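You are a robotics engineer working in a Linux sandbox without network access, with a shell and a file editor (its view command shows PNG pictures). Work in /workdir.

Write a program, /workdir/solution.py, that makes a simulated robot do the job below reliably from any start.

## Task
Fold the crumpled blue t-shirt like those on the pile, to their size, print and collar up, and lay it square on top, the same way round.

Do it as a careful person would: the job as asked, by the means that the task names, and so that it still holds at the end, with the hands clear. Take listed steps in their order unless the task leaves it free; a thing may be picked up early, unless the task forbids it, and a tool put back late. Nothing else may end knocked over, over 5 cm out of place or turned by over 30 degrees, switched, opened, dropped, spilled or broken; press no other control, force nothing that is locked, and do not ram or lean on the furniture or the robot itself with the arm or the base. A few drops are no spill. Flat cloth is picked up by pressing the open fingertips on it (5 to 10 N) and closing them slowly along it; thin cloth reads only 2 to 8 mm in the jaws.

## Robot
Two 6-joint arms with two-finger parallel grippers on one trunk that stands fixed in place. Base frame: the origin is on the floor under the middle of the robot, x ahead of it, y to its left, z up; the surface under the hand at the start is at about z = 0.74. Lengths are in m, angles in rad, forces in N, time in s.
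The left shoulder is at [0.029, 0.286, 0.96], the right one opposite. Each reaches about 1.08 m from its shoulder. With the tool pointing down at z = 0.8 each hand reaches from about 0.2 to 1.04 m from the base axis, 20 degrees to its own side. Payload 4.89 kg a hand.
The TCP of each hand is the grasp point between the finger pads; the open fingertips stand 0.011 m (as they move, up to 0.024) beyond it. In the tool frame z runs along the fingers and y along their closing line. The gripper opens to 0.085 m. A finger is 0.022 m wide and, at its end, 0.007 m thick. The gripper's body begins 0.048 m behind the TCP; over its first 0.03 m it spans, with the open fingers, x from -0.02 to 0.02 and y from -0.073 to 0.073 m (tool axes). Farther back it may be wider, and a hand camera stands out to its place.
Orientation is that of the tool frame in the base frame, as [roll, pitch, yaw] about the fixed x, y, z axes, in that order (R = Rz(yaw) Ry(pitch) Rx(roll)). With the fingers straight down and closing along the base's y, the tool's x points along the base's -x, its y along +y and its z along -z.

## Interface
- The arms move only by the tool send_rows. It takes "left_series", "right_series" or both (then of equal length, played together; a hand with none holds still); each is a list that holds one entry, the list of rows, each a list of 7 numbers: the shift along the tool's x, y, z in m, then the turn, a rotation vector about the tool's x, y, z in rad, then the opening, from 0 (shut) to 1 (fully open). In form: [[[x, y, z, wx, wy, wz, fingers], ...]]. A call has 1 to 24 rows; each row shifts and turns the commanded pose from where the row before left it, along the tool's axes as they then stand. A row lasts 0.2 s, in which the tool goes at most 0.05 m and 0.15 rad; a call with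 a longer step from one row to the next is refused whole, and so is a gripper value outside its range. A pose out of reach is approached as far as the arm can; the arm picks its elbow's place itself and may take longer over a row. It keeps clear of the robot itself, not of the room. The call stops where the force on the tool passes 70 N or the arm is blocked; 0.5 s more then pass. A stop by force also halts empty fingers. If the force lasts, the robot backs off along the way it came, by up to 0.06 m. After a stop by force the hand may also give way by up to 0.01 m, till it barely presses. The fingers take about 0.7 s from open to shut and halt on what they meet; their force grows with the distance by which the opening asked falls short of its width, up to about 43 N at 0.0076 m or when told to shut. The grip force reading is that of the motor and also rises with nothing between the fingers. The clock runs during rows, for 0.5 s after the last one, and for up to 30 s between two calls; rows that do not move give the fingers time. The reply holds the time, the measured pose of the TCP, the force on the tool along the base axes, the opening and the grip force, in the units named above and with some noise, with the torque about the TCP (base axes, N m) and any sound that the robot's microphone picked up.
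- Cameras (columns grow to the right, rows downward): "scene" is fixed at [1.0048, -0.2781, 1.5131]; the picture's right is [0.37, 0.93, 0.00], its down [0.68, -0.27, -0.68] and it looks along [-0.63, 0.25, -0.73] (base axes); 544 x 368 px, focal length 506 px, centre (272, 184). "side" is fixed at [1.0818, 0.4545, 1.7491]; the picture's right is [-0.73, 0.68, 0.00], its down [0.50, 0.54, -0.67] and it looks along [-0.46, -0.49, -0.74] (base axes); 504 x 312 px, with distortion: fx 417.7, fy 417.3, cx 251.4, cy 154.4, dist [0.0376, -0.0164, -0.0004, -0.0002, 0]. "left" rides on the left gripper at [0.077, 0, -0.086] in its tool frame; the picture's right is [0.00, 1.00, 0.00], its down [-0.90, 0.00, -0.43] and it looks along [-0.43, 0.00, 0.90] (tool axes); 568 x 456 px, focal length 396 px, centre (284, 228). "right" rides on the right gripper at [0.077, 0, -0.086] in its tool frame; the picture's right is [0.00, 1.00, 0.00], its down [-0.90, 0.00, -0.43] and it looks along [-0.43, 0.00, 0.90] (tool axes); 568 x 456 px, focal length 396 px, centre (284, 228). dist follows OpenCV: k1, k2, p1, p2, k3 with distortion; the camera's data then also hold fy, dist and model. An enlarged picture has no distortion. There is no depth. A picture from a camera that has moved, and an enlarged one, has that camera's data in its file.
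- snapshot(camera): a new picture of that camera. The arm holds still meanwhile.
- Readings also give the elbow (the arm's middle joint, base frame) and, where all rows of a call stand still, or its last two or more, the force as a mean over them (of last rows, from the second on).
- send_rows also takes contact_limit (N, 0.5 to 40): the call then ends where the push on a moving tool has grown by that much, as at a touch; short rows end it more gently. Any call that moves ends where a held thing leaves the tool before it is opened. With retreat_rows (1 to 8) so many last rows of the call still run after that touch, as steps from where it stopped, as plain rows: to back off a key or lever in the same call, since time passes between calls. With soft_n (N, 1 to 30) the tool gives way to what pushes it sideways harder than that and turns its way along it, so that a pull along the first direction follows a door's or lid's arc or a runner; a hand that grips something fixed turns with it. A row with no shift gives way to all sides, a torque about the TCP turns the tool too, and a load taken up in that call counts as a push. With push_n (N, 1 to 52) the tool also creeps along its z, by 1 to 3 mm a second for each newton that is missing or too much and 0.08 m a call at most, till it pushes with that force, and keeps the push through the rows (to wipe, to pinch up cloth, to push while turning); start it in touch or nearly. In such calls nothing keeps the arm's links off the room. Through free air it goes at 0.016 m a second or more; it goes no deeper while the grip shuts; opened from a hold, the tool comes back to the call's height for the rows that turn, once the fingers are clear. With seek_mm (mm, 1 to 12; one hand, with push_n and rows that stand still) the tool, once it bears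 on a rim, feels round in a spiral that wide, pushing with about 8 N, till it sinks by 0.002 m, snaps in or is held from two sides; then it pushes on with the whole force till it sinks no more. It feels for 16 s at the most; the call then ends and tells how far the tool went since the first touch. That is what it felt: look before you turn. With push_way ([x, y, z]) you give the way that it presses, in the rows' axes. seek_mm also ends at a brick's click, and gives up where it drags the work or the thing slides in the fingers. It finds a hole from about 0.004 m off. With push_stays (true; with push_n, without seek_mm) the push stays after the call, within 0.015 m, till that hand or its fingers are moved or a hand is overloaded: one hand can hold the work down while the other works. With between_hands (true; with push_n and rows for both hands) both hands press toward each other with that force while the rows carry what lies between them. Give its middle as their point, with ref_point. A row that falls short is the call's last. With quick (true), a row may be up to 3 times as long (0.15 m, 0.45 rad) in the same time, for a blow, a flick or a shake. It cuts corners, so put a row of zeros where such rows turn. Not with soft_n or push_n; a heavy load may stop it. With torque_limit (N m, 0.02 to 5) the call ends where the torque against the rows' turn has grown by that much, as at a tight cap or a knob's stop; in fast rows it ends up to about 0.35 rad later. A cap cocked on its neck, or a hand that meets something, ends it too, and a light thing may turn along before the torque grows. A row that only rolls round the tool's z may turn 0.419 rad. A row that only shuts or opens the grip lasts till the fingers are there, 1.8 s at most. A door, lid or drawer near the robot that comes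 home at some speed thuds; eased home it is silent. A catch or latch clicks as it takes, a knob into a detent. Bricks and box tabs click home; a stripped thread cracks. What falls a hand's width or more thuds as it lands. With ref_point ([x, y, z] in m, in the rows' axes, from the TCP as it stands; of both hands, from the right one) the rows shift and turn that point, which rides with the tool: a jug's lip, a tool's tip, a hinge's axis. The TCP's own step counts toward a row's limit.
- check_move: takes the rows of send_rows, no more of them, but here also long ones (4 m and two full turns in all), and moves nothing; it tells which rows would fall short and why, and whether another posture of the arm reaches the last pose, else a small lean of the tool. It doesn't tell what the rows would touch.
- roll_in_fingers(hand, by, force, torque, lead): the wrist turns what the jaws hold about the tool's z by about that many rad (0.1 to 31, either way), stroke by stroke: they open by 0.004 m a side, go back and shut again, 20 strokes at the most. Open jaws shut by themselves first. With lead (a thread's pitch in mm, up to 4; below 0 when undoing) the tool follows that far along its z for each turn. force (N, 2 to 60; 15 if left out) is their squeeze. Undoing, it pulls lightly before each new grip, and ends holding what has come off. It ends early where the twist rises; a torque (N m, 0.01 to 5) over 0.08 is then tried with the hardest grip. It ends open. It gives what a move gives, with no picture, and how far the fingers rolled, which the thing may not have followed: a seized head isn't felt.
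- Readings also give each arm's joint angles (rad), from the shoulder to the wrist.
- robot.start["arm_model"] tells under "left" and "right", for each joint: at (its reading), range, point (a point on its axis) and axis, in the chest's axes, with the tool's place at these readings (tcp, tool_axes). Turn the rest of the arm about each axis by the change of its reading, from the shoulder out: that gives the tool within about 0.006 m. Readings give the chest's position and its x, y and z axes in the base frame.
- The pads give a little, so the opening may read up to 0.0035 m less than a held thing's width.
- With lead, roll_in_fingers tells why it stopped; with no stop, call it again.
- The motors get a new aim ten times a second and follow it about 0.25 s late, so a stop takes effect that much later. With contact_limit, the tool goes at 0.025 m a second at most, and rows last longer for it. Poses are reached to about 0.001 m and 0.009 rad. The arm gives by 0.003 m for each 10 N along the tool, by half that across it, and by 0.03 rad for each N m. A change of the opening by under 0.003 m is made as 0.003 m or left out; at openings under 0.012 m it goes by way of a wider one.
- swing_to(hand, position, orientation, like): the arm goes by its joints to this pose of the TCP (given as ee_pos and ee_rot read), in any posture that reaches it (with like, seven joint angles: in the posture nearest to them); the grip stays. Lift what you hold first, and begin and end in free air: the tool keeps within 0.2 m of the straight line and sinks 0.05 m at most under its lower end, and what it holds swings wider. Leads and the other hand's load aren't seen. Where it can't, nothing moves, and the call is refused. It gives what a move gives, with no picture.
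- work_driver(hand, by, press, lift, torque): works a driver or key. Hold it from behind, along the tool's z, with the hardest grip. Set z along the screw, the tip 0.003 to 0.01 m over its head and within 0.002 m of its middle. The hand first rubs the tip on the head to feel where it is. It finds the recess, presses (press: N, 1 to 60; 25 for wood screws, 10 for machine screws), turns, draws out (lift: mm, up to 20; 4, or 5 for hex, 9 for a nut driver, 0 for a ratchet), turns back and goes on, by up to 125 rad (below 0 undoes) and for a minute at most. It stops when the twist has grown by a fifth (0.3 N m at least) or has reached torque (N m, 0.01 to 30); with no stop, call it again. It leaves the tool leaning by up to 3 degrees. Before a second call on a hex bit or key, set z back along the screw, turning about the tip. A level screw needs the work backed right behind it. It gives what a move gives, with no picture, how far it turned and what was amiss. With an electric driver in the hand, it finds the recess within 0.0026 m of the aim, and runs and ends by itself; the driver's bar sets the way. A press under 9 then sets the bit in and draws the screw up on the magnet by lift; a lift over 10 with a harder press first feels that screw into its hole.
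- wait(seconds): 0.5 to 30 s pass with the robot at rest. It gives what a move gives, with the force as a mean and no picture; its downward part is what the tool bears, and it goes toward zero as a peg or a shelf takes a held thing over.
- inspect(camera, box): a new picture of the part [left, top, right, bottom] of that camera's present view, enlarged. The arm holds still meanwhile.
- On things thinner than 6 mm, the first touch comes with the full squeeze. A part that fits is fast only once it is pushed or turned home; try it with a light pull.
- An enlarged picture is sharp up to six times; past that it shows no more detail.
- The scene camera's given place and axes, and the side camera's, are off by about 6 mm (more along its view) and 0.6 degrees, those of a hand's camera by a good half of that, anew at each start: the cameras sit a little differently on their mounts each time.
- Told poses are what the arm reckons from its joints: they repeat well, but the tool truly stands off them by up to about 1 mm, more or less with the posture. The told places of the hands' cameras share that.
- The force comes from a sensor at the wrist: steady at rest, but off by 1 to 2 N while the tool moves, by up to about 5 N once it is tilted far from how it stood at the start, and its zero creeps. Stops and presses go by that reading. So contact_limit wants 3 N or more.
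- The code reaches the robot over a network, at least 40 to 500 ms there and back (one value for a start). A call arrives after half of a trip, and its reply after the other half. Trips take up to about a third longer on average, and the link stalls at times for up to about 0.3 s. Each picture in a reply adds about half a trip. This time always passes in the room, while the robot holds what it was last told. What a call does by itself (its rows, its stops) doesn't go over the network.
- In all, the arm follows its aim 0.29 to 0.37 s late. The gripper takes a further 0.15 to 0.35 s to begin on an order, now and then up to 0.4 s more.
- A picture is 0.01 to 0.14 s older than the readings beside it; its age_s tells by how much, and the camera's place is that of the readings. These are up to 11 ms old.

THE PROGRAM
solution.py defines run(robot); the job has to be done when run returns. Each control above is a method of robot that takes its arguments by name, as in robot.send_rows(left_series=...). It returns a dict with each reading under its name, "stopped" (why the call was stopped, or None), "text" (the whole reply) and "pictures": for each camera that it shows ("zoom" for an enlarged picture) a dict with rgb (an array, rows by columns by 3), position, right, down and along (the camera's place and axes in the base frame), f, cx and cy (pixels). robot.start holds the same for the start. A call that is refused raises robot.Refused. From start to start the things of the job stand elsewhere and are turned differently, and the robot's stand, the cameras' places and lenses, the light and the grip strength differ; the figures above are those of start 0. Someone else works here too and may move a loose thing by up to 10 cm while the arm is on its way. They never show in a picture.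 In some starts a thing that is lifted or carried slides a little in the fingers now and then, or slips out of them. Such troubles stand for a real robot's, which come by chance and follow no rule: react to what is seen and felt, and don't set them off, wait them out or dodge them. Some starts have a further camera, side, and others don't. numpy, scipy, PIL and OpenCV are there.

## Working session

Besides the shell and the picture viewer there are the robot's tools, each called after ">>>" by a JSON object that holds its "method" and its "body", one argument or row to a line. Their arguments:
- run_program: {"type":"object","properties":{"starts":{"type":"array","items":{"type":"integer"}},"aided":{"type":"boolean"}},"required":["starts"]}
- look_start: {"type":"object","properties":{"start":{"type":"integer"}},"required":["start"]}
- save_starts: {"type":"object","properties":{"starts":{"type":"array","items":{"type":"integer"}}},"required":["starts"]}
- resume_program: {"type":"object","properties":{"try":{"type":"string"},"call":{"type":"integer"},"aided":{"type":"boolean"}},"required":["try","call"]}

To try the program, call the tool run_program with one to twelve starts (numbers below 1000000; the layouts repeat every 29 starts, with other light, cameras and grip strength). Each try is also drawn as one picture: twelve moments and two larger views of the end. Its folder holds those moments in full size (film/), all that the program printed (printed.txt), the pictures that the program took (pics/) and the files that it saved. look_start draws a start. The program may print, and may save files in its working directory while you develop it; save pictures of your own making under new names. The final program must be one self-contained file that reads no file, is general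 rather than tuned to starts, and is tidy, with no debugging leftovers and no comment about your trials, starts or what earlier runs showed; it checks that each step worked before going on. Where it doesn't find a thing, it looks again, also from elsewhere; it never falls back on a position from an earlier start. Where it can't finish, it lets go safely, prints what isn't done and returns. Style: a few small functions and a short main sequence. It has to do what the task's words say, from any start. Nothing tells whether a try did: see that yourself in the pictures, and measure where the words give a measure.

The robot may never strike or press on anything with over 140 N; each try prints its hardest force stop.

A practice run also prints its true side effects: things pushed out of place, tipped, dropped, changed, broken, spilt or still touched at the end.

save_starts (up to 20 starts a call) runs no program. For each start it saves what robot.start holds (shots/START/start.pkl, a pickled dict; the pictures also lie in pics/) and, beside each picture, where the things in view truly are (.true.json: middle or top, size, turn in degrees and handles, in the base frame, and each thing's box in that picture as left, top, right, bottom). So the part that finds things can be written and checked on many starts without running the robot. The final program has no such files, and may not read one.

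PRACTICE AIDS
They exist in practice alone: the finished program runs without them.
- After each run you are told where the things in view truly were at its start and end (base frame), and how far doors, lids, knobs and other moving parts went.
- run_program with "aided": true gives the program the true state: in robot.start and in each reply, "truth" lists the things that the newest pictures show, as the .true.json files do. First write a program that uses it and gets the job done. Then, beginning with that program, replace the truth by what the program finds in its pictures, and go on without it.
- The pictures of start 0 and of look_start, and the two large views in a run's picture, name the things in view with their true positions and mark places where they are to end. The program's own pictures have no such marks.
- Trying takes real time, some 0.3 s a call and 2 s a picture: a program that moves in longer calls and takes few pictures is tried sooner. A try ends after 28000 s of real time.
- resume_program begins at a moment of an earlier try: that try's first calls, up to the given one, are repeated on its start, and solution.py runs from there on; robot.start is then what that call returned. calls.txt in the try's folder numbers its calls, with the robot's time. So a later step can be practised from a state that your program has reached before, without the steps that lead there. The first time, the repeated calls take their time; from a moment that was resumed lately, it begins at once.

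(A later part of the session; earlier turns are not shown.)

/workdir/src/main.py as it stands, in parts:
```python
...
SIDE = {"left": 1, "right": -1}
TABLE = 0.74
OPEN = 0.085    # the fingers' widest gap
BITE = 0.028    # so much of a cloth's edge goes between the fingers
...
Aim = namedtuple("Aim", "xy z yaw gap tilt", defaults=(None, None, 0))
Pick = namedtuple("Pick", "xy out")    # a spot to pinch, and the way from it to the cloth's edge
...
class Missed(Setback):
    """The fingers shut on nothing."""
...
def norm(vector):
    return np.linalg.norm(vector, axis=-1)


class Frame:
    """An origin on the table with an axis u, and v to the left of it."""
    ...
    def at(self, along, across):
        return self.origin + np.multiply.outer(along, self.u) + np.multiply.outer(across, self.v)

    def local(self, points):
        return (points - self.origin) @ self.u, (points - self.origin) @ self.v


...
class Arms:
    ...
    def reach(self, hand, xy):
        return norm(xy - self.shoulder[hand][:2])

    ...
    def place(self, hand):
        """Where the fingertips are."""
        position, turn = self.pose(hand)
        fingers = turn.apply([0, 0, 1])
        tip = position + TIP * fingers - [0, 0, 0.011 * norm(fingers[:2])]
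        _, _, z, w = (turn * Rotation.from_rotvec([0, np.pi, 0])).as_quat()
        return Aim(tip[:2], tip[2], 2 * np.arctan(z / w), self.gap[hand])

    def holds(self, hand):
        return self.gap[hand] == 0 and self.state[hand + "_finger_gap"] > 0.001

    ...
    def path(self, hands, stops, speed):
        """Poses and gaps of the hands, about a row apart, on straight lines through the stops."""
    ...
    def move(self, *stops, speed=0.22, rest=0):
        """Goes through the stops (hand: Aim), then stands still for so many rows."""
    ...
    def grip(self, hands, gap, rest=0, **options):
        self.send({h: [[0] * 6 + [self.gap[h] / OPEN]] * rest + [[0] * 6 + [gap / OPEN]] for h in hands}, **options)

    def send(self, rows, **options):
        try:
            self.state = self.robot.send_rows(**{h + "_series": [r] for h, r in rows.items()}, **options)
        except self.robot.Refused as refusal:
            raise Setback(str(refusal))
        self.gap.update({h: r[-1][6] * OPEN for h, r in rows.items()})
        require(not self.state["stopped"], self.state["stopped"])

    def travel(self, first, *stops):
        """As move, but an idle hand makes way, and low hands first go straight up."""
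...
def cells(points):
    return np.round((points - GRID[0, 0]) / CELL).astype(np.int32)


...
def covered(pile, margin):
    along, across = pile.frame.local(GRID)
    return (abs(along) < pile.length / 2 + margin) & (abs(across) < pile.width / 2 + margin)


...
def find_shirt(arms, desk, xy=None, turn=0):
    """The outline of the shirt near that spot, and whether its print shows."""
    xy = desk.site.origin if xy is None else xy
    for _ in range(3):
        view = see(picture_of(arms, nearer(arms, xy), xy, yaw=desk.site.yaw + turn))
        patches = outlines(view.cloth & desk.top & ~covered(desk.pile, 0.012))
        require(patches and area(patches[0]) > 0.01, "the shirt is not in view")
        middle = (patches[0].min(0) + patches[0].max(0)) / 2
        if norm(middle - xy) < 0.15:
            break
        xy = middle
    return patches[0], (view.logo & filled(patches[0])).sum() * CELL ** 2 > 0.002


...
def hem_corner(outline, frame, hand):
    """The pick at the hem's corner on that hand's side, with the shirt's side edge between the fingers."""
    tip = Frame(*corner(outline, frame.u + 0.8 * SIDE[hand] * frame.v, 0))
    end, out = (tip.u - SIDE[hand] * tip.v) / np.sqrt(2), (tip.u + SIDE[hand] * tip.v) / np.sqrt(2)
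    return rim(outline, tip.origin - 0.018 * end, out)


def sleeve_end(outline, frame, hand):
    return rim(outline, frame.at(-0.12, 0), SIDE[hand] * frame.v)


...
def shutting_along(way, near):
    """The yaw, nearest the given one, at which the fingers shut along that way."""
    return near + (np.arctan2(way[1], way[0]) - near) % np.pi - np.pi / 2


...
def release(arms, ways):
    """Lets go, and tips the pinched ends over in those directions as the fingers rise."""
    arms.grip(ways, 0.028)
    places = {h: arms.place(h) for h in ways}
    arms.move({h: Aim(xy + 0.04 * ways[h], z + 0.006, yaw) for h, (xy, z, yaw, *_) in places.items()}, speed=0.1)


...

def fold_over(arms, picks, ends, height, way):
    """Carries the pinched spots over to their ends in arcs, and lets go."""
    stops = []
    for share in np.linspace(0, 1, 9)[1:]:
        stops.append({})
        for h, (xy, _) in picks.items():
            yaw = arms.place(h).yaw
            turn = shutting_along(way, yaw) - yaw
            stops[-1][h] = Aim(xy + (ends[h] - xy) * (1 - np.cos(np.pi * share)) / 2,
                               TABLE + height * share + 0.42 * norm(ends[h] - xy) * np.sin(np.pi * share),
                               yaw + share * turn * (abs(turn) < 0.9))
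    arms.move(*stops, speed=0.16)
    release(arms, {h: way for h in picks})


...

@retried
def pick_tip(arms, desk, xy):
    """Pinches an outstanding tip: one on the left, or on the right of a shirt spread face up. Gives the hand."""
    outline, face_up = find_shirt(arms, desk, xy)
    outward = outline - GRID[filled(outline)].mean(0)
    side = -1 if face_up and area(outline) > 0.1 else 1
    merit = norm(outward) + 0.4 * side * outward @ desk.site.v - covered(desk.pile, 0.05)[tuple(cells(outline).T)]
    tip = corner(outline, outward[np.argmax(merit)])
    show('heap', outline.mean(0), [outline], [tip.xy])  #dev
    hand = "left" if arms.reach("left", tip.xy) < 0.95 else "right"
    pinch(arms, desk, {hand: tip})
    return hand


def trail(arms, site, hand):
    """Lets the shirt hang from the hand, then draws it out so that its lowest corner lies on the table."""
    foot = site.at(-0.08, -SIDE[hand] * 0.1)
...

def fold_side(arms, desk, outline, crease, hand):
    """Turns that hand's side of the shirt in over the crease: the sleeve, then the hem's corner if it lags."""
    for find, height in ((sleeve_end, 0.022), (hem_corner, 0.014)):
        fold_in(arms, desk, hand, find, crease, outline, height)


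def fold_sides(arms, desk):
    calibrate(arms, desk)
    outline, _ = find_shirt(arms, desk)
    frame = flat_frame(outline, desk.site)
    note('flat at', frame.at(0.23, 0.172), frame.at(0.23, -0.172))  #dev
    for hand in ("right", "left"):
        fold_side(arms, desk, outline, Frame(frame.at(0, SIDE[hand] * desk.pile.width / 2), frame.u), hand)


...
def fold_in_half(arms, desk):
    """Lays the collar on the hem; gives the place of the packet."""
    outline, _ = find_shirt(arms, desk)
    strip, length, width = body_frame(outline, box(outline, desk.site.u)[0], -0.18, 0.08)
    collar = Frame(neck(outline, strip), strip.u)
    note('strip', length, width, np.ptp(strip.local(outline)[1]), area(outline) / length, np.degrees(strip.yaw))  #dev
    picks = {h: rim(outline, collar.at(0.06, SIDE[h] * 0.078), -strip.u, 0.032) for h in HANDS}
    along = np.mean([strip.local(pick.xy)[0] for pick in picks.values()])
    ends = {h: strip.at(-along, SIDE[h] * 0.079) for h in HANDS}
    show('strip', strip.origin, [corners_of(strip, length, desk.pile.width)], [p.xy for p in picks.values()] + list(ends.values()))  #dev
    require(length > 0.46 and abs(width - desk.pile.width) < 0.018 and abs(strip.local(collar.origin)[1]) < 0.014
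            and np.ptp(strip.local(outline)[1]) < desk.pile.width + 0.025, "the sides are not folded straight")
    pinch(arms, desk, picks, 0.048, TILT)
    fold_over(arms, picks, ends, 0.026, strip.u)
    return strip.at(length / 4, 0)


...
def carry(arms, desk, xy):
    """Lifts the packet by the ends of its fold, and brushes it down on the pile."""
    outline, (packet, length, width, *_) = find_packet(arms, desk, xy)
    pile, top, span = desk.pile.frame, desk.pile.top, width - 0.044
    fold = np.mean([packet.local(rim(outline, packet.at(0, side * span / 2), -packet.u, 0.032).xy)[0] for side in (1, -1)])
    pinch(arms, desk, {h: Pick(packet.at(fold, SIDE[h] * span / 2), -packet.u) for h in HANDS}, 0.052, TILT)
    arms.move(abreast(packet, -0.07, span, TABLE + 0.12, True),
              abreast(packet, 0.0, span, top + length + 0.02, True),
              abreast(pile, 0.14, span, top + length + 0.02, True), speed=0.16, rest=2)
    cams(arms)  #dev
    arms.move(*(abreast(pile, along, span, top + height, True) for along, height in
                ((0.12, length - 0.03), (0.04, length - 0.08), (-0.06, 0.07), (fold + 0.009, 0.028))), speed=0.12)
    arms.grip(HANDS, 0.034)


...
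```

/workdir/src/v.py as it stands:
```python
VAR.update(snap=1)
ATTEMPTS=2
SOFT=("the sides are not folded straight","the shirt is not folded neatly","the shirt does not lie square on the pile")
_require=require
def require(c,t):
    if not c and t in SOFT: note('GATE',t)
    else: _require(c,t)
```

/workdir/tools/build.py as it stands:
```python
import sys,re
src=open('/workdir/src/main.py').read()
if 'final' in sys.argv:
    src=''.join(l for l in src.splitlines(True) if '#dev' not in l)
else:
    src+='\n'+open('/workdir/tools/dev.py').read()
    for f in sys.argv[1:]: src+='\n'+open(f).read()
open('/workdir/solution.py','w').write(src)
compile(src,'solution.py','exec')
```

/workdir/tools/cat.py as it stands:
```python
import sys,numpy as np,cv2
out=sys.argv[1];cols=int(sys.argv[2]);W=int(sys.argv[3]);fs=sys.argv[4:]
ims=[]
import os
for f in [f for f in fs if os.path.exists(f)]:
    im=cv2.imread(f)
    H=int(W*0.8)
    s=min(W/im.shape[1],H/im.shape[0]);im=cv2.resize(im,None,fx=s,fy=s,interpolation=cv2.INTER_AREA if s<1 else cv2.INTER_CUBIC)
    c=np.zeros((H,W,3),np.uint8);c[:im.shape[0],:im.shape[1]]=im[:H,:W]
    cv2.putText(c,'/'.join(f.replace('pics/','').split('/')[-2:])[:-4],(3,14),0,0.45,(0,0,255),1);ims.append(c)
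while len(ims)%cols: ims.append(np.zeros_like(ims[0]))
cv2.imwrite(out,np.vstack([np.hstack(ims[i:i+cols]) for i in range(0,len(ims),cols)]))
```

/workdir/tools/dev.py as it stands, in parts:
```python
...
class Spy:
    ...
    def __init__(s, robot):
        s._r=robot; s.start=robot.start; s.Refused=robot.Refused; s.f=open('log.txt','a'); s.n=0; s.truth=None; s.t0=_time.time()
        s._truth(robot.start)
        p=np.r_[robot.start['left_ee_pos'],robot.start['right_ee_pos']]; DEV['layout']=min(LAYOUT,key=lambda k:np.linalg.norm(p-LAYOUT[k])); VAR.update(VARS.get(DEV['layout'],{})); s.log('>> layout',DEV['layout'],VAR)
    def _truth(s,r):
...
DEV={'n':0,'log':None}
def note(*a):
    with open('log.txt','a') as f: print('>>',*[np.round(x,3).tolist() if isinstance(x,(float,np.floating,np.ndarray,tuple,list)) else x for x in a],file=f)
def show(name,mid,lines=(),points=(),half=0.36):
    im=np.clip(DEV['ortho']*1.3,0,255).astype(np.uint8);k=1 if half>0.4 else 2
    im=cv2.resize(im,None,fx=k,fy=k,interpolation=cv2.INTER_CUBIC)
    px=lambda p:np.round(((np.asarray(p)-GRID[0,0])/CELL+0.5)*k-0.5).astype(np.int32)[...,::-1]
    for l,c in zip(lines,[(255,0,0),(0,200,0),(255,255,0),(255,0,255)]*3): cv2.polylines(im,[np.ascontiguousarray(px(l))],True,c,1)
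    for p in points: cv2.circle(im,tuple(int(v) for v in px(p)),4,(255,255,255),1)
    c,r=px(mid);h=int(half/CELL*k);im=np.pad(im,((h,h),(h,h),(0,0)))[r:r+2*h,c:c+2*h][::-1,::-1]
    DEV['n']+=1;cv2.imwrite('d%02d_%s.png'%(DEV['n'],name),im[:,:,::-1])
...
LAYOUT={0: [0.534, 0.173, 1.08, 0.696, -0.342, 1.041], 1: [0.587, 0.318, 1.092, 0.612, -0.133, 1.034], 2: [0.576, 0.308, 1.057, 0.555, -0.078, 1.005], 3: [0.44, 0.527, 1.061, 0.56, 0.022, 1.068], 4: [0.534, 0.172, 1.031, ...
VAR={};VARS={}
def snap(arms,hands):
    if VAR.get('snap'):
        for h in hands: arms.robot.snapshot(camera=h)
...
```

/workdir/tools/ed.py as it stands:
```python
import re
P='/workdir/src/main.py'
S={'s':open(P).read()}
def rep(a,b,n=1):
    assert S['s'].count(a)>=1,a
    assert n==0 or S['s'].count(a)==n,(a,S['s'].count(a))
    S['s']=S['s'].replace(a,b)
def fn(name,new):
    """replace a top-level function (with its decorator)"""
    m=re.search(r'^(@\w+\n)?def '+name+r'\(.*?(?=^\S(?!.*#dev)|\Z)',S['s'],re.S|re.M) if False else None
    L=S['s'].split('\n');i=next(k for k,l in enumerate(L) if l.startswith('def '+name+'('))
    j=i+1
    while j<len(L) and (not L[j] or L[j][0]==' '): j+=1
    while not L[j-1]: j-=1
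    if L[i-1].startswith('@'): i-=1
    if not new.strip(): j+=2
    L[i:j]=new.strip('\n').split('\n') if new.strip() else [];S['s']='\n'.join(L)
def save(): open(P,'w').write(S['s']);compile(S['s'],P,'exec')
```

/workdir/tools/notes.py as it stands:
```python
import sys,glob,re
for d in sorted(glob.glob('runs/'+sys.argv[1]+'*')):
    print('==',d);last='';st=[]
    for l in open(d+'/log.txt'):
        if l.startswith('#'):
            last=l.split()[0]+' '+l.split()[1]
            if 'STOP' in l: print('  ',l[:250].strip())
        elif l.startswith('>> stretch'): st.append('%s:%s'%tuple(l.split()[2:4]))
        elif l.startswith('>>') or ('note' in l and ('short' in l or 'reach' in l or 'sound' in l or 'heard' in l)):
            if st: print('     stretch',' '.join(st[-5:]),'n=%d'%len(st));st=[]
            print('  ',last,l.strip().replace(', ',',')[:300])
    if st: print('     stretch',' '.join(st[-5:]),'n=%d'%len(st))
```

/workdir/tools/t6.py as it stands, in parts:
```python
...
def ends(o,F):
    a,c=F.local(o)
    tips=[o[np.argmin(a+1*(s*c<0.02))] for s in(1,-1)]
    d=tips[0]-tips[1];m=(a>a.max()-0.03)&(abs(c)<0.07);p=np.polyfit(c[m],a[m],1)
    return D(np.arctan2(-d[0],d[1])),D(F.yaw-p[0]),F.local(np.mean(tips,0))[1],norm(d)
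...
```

View /workdir/view/a.png

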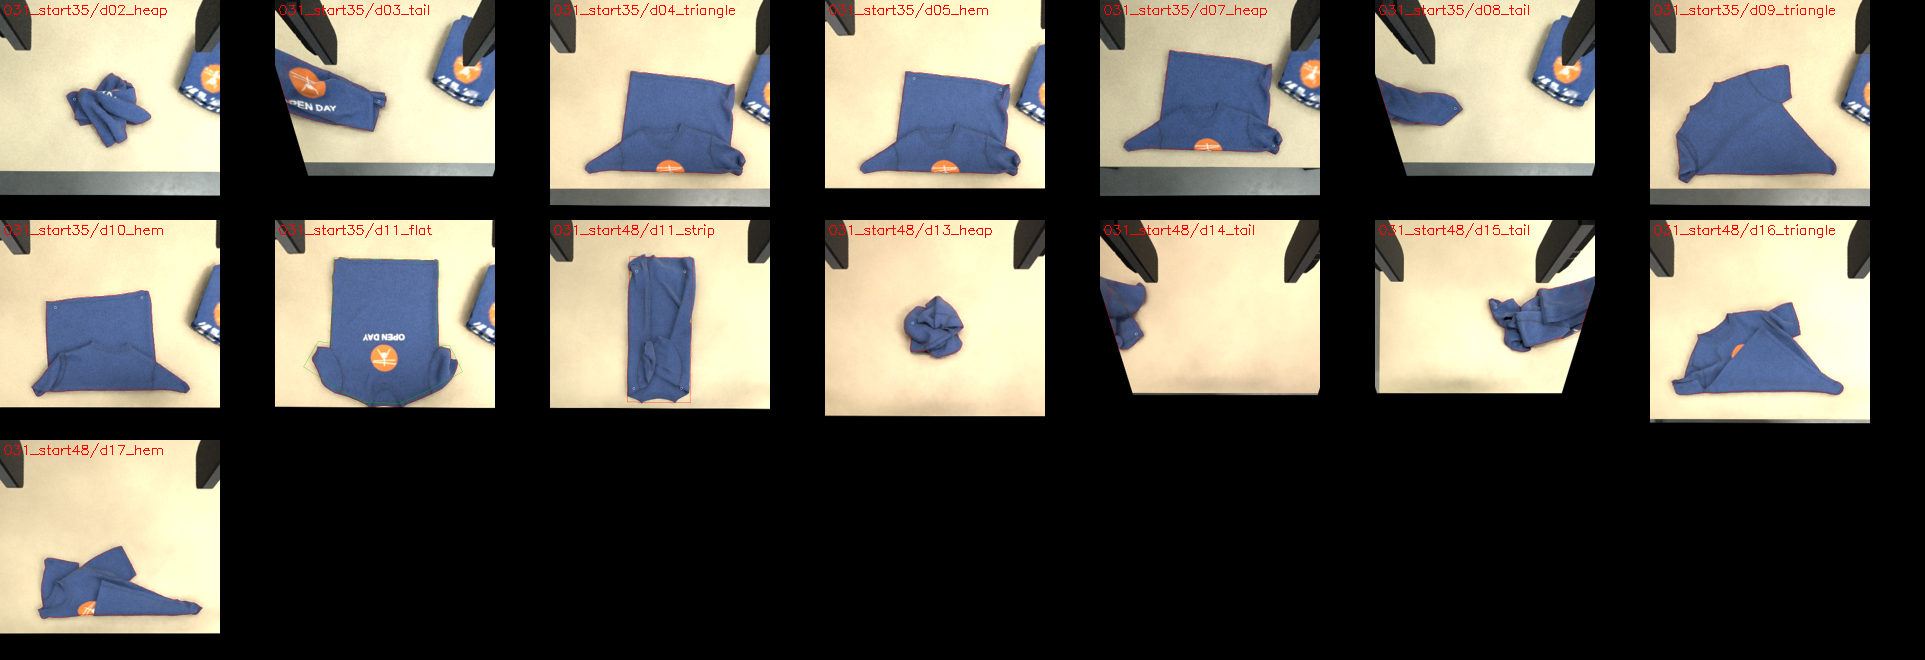

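```bash
cd /workdir; cat > /tmp/e.py <<'EOF'
import sys; sys.path.insert(0,'tools')
from ed import *
fn('pinch','''
def straddle(arms, desk, hand, pick, gap):
    """The aim above the table with one fingertip over the pick, and the other that far out from it."""
    xy, out = pick
    arm = Frame(xy, xy - arms.shoulder[hand][:2])
    if arms.reach(hand, xy) > 0.9:
        out = arm.v * np.sign(arm.v @ out)
    require(not covered(desk.pile, 0.018)[tuple(cells(np.array([xy, xy + gap * out])).T)].any(),
            "the shirt lies too near the pile")
    return Aim(xy + gap / 2 * out, TABLE + 0.06, shutting_along(out, arm.yaw - 0.3 * SIDE[hand]), gap)


def pinch(arms, desk, picks, gap=0.042, tilt=0.0):
    """Presses one fingertip on the cloth (hand: Pick), and sweeps the edge in to it with the other.

    On many layers, a tilt keeps the sweeping fingertip down on the table."""
    aims, rows = {}, {}
    for h, pick in picks.items():
        aim = straddle(arms, desk, h, pick, gap)
        inward = np.sign((aim.xy - pick.xy) @ [np.sin(aim.yaw), -np.cos(aim.yaw)])
        aims[h] = aim._replace(tilt=-inward * tilt)
        rows[h] = [[0, float(step * inward * gap / 6), step * tilt * gap / 3, 0, 0, 0, share * gap / OPEN]
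                   for step, share in ((0, 1), (0, 1), (0, 1), (1, 0.67), (1, 0.33), (1, 0), (0, 0))]
    arms.travel(aims, {h: aim._replace(z=TABLE + 0.008 + 0.025 * tilt) for h, aim in aims.items()})
    arms.send(rows, push_n=7)
    snap(arms, picks)  #dev
    note('gaps', [arms.state[h + '_finger_gap'] * 1000 for h in picks])  #dev
    if not all(arms.holds(h) for h in picks):
        arms.grip(picks, gap)
        raise Missed("the fingers missed the cloth")


def catch(arms, desk, hand, pick):
    """Shuts the fingers just clear of the table, on an edge that stands up; tells whether they hold it."""
    aim = straddle(arms, desk, hand, Pick(pick.xy - 0.018 * pick.out, pick.out), 0.068)
    arms.travel({hand: aim}, {hand: aim._replace(z=TABLE + 0.004)})
    snap(arms, [hand])  #dev
    arms.send({hand: [[0] * 6 + [share * aim.gap / OPEN] for share in (0.8, 0.6, 0.4, 0.2, 0, 0, 0)]})
    snap(arms, [hand])  #dev
    note('catch', arms.state[hand + '_finger_gap'] * 1000)  #dev
    if not arms.holds(hand):
        arms.grip([hand], 0.042)
    return arms.holds(hand)
''')
fn('fold_over','''
def fold_over(arms, ends, height, way, arc=0.42):
    """Carries the pinched spots over to their ends (hand: spot) in arcs, and lets go."""
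    stops = []
    for share in np.linspace(0, 1, 9)[1:]:
        stops.append({})
        for h, end in ends.items():
            xy, _, yaw, *_ = arms.place(h)
            turn = shutting_along(way, yaw) - yaw
            stops[-1][h] = Aim(xy + (end - xy) * (1 - np.cos(np.pi * share)) / 2,
                               TABLE + height * share + arc * norm(end - xy) * np.sin(np.pi * share),
                               yaw + share * turn * (abs(turn) < 0.9))
    arms.move(*stops, speed=0.16)
    release(arms, {h: way for h in ends})
''')
fn('fold_in','''
@retried
def fold_sleeve(arms, desk, hand, crease):
    outline, _ = find_shirt(arms, desk)
    pick = sleeve_end(outline, crease, hand)
    along, across = crease.local(pick.xy)
    end = crease.at(along, SIDE[hand] * 0.008 - across)
    show('side', desk.site.origin, [outline, crease.at(np.array([-0.3, 0.3]), np.zeros(2))], [pick.xy, end])  #dev
    pinch(arms, desk, {hand: pick})
    fold_over(arms, {hand: end}, 0.022, -SIDE[hand] * crease.v, VAR['arc'])
''')
fn('fold_side','''
@retried
def fold_hem(arms, desk, hand, crease, flat):
    """The hem's corner, which the sleeve may have drawn up or over, goes to the mirror of its flat place."""
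    outline, _ = find_shirt(arms, desk)
    pick = hem_corner(outline, crease, hand)
    along, across = crease.local(hem_corner(flat, crease, hand).xy)
    end = crease.at(along - 0.003, SIDE[hand] * 0.003 - across)
    beyond = SIDE[hand] * crease.local(pick.xy)[1] + BITE
    note('hem out', beyond)  #dev
    show('side', desk.site.origin, [outline, crease.at(np.array([-0.3, 0.3]), np.zeros(2))], [pick.xy, end])  #dev
    if beyond > 0.008:
        if beyond > 0.05 or not catch(arms, desk, hand, pick):
            pinch(arms, desk, {hand: pick})
        fold_over(arms, {hand: end}, 0.014, -SIDE[hand] * crease.v)
''')
rep('''        fold_side(arms, desk, outline, Frame(frame.at(0, SIDE[hand] * desk.pile.width / 2), frame.u), hand)
''','''        crease = Frame(frame.at(0, SIDE[hand] * desk.pile.width / 2), frame.u)
        fold_sleeve(arms, desk, hand, crease)
        fold_hem(arms, desk, hand, crease, outline)
''')
rep("fold_over(arms, picks, ends, 0.026, strip.u)","fold_over(arms, ends, 0.026, strip.u)")
rep("(fold + 0.009, 0.028)","(fold + 0.005, 0.028)")
rep("CELL ** 2 > 0.002","CELL ** 2 > 0.0042")
save()
s=open('tools/dev.py').read()
s=s.replace("DEV['layout']=min(LAYOUT,key=lambda k:np.linalg.norm(p-LAYOUT[k])); VAR.update(VARS.get(DEV['layout'],{}))","DEV['layout']=int(round(p.sum()*1e4)); VAR.update(VARS[DEV['layout']%len(VARS)] if VARS else {})")
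open('tools/dev.py','w').write(s)
EOF
python /tmp/e.py; sed -i "1s/.*/VAR.update(snap=1); VARS=[dict(arc=0.42),dict(arc=0.28)]/; s/ATTEMPTS=2/ATTEMPTS=2/" src/v.py; python tools/build.py src/v.py
```

```text
(no output)
```

>>> {"method": "run_program", "body": {
  "starts": [30,31,32,33,36,37]
}}

```text
start 30: the program ran to its end; ended at 317 s after 147 calls; force stops 0; side effects: none; picture: runs/032_start30/film.png
truly, at the start (base frame, m): blue t-shirt middle [0.74, 0.055, 0.766], its own corners (two of the hem, then the upper outer ends) [[0.683, 0.041, 0.746], [0.716, 0.083, 0.742], [0.745, 0.021, 0.741], [0.76, 0.2, 0.747]], the middle of its top edge [0.786, 0.088, 0.742], 21% lying open; folded blue t-shirt middle [0.811, -0.243, 0.771], turned -104.0 degrees; folded blue t-shirt middle [0.807, -0.254, 0.75], turned -106.0 degrees
truly, at the end (base frame, m): blue t-shirt middle [0.783, -0.222, 0.792], its own corners (two of the hem, then the upper outer ends) [[0.915, -0.219, 0.798], [0.888, -0.367, 0.776], [0.756, -0.267, 0.786], [0.753, -0.141, 0.79]], the middle of its top edge [0.887, -0.239, 0.79], 33% lying open

start 31: the program ran to its end; ended at 232 s after 130 calls; force stops 0; side effects: none; picture: runs/032_start31/film.png
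truly, at the start (base frame, m): blue t-shirt middle [0.439, 0.058, 0.766], its own corners (two of the hem, then the upper outer ends) [[0.38, 0.057, 0.746], [0.422, 0.091, 0.742], [0.436, 0.023, 0.741], [0.492, 0.194, 0.747]], the middle of its top edge [0.491, 0.079, 0.742], 20% lying open; folded blue t-shirt middle [0.537, -0.309, 0.771], turned -87.0 degrees; folded blue t-shirt middle [0.536, -0.315, 0.75], turned -90.0 degrees
truly, at the end (base frame, m): blue t-shirt middle [0.523, -0.308, 0.795], its own corners (two of the hem, then the upper outer ends) [[0.639, -0.257, 0.793], [0.659, -0.366, 0.791], [0.52, -0.372, 0.79], [0.53, -0.221, 0.791]], the middle of its top edge [0.639, -0.309, 0.792], 28% lying open

start 32: the program ran to its end; ended at 120 s after 67 calls; force stops 0; side effects: none; picture: runs/032_start32/film.png
truly, at the start (base frame, m): blue t-shirt middle [0.562, 0.18, 0.766], its own corners (two of the hem, then the upper outer ends) [[0.504, 0.168, 0.746], [0.538, 0.209, 0.742], [0.566, 0.146, 0.741], [0.588, 0.324, 0.747]], the middle of its top edge [0.609, 0.211, 0.742], 20% lying open; folded blue t-shirt middle [0.678, -0.175, 0.771], turned -64.0 degrees; folded blue t-shirt middle [0.68, -0.183, 0.75], turned -67.0 degrees
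truly, at the end (base frame, m): blue t-shirt middle [0.58, 0.261, 0.746], its own corners (two of the hem, then the upper outer ends) [[0.829, 0.399, 0.75], [0.838, 0.143, 0.748], [0.467, 0.258, 0.765], [0.497, 0.456, 0.741]], the middle of its top edge [0.362, 0.238, 0.742], 76% lying open
the left hand fell short
the left hand fell short
not done: the shirt does not lie neatly folded on the pile

start 33: the program ran to its end; ended at 257 s after 133 calls; force stops 0; side effects: none; picture: runs/032_start33/film.png
truly, at the start (base frame, m): blue t-shirt middle [0.645, -0.037, 0.766], its own corners (two of the hem, then the upper outer ends) [[0.585, -0.035, 0.746], [0.629, -0.004, 0.742], [0.64, -0.072, 0.741], [0.704, 0.096, 0.747]], the middle of its top edge [0.697, -0.019, 0.742], 20% lying open; folded blue t-shirt middle [0.675, -0.423, 0.771], turned -106.0 degrees; folded blue t-shirt middle [0.671, -0.432, 0.75], turned -109.0 degrees
truly, at the end (base frame, m): blue t-shirt middle [0.658, -0.412, 0.792], its own corners (two of the hem, then the upper outer ends) [[0.762, -0.41, 0.8], [0.769, -0.507, 0.789], [0.654, -0.483, 0.795], [0.679, -0.402, 0.79]], the middle of its top edge [0.765, -0.432, 0.796], 32% lying open

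start 36: the program ran to its end; ended at 251 s after 133 calls; force stops 0; side effects: none; picture: runs/032_start36/film.png
truly, at the start (base frame, m): blue t-shirt middle [0.572, 0.017, 0.766], its own corners (two of the hem, then the upper outer ends) [[0.52, -0.011, 0.746], [0.542, 0.038, 0.742], [0.585, -0.015, 0.741], [0.557, 0.163, 0.747]], the middle of its top edge [0.609, 0.06, 0.742], 21% lying open; folded blue t-shirt middle [0.695, -0.347, 0.771], turned -61.0 degrees; folded blue t-shirt middle [0.698, -0.355, 0.75], turned -63.0 degrees
truly, at the end (base frame, m): blue t-shirt middle [0.69, -0.351, 0.793], its own corners (two of the hem, then the upper outer ends) [[0.775, -0.261, 0.79], [0.853, -0.416, 0.746], [0.697, -0.335, 0.787], [0.641, -0.294, 0.791]], the middle of its top edge [0.794, -0.297, 0.793], 30% lying open

start 37: the program ran to its end; ended at 278 s after 143 calls; force stops 0; side effects: none; picture: runs/032_start37/film.png
truly, at the start (base frame, m): blue t-shirt middle [0.711, 0.141, 0.766], its own corners (two of the hem, then the upper outer ends) [[0.659, 0.11, 0.746], [0.679, 0.16, 0.742], [0.725, 0.109, 0.741], [0.69, 0.285, 0.747]], the middle of its top edge [0.745, 0.184, 0.742], 20% lying open; folded blue t-shirt middle [0.733, -0.336, 0.771], turned -114.0 degrees; folded blue t-shirt middle [0.728, -0.338, 0.75], turned -117.0 degrees
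truly, at the end (base frame, m): blue t-shirt middle [0.72, -0.321, 0.793], its own corners (two of the hem, then the upper outer ends) [[0.832, -0.331, 0.789], [0.786, -0.429, 0.791], [0.71, -0.391, 0.797], [0.729, -0.26, 0.786]], the middle of its top edge [0.837, -0.363, 0.782], 32% lying open
```

```bash
cd /workdir; python tools/notes.py 032 | cut -c1-160 | grep -v "stretch\|hem?\|gaps\|body\|neck\|aim\|flat at\|misfit\|pile \[\|cuffs" | sed 's/t=None >> //'; f=""; for d in runs/032_*; do f="$f $(ls $d/d*side.png | tail -4 | sed -n '2p;4p') $(ls $d/d*strip.png | tail -1) $(ls $d/d*packet.png | tail -1) $(ls $d/d*final.png | tail -1)"; done; python tools/cat.py view/a.png 5 370 $f
```

```text
== runs/032_start30
    >> layout 34717 {'snap': 1,'arc': 0.28}
   #7 site [0.76,0.15] -0.0 1.052 0.023000000044703484
   #80 hem out 0.038
   #84 catch 3.1
   #97 hem out 0.021
   #101 catch 4.3
   #106 strip 0.483 0.218 0.24 0.212 -4.063
   #106 GATE the sides are not folded straight
   #119 packet 0.219 0.24 0.247 0.95
   #119 neat [-0.01,-0.01] [0.02,0.019] 0.737 48.4 [-0.051,0.011]
   #119 GATE the shirt is not folded neatly
   #119 stand [-0.04,-0.0]
   #127 packet 0.222 0.24 0.247 0.945
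   #127 neat [-0.004,-0.004] [0.019,0.018] 0.737 48.36 [-0.049,0.012]
   #127 GATE the shirt is not folded neatly
   #141 neat [0.009,0.013] [0.022,0.013] 0.927 54.3 [-0.05,0.015]
   #141 GATE the shirt does not lie square on the pile
   #147 neat [0.019,0.001] [0.025,0.01] 0.917 53.88 [-0.062,0.018]
== runs/032_start31
    >> layout 33830 {'snap': 1,'arc': 0.42}
   #7 site [0.59,0.13] -0.0 0.896 0.05999999865889549
   #77 hem out 0.061
   #93 hem out 0.065
   #101 strip 0.483 0.19 0.208 0.189 -0.419
   #101 GATE the sides are not folded straight
   #114 packet 0.245 0.205 0.211 0.924
   #114 neat [0.003,0.003] [0.001,0.002] 0.912 57.48 [-0.039,0.004]
   #114 stand [0.0,0.0]
   #116 packet 0.245 0.205 0.21 0.924
   #116 neat [0.003,0.003] [0.001,0.001] 0.908 57.34 [-0.039,0.004]
   #130 neat [0.002,0.01] [0.01,0.002] 0.877 55.84 [-0.031,-0.0]
== runs/032_start32
    >> layout 35991 {'snap': 1,'arc': 0.28}
   #7 site [0.61,0.24] -0.0 0.976 0.019999999552965164
   #63 t=115.1 note right hand out of reach,approached as far as the arm can: row 3 (row 3: the arm would meet the other arm; short by 0.006 m and 0.0 rad)
   #64 t=116.1 note right hand out of reach,approached as far as the arm can: row 1 (row 1: the arm would meet the other arm; short by 0.027 m and 0.0 rad)
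   #64 t=116.1 >> SETBACK the left hand fell short
   #65 t=117.1 note right hand out of reach,approached as far as the arm can: row 1 (row 1: the arm would meet the other arm; short by 0.03 m and 0.0 rad)
   #66 t=118.1 note right hand out of reach,approached as far as the arm can: row 1 (row 1: the arm would meet the other arm; short by 0.03 m and 0.0 rad)
   #66 t=118.1 >> SETBACK the left hand fell short
   #67 t=119.9 note right hand out of reach,approached as far as the arm can: row 1 (row 1: the arm would meet the other arm; short by 0.03 m and 0.0 rad)
== runs/032_start33
    >> layout 33753 {'snap': 1,'arc': 0.28}
   #7 site [0.67,0.0] 0.0 0.905 0.026000000536441803
   #67 hem out 0.059
   #83 hem out 0.04
   #87 catch 4.0
   #92 strip 0.483 0.225 0.232 0.212 -0.714
   #105 packet 0.239 0.234 0.244 0.942
   #105 neat [0.001,0.001] [0.018,0.018] 0.902 54.36 [-0.043,-0.006]
   #105 GATE the shirt is not folded neatly
   #105 stand [-0.08,0.0]
   #113 packet 0.241 0.235 0.244 0.934
   #113 neat [0.005,0.005] [0.018,0.019] 0.904 54.52 [-0.043,-0.006]
   #113 GATE the shirt is not folded neatly
   #127 neat [0.002,0.016] [0.023,0.019] 0.914 56.9 [-0.037,-0.003]
   #127 GATE the shirt does not lie square on the pile
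   #133 neat [0.013,0.01] [0.031,0.016] 0.914 57.08 [-0.047,0.001]
== runs/032_start36
    >> layout 31916 {'snap': 1,'arc': 0.42}
   #7 site [0.67,0.04] -0.0 0.921 0.019999999552965164
   #80 hem out 0.042
   #84 catch 4.9
   #97 hem out 0.056
   #105 strip 0.489 0.215 0.232 0.202 -3.952
   #118 packet 0.235 0.213 0.23 0.914
   #118 neat [-0.002,-0.002] [0.01,0.011] 0.848 52.7 [-0.037,0.008]
   #118 stand [0.0,0.0]
   #120 packet 0.233 0.213 0.23 0.921
   #120 neat [-0.003,-0.003] [0.01,0.012] 0.856 52.44 [-0.037,0.007]
   #133 neat [0.002,0.02] [0.015,0.016] 0.895 58.62 [-0.021,0.006]
   #133 GATE the shirt does not lie square on the pile
== runs/032_start37
    >> layout 32997 {'snap': 1,'arc': 0.28}
   #7 site [0.77,0.11] -0.0 1.042 0.020999999716877937
   #77 hem out 0.066
   #93 hem out 0.036
   #97 catch 4.0
   #102 strip 0.487 0.219 0.234 0.211 -1.819
   #102 GATE the sides are not folded straight
   #115 packet 0.249 0.231 0.238 0.915
   #115 neat [0.006,0.006] [0.016,0.014] 0.781 46.54 [-0.029,0.006]
   #115 stand [-0.07,0.0]
   #123 packet 0.248 0.231 0.237 0.916
   #123 neat [0.008,0.008] [0.015,0.014] 0.79 46.3 [-0.029,0.006]
   #137 neat [0.002,0.017] [0.021,0.014] 0.858 52.52 [-0.017,0.006]
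   #137 GATE the shirt does not lie square on the pile
   #143 neat [0.012,0.011] [0.03,0.009] 0.865 52.12 [-0.024,0.011]ls: cannot access 'runs/032_start32/d*strip.png': No such file or directory
ls: cannot access 'runs/032_start32/d*packet.png': No such file or directory
ls: cannot access 'runs/032_start32/d*final.png': No such file or directory
```

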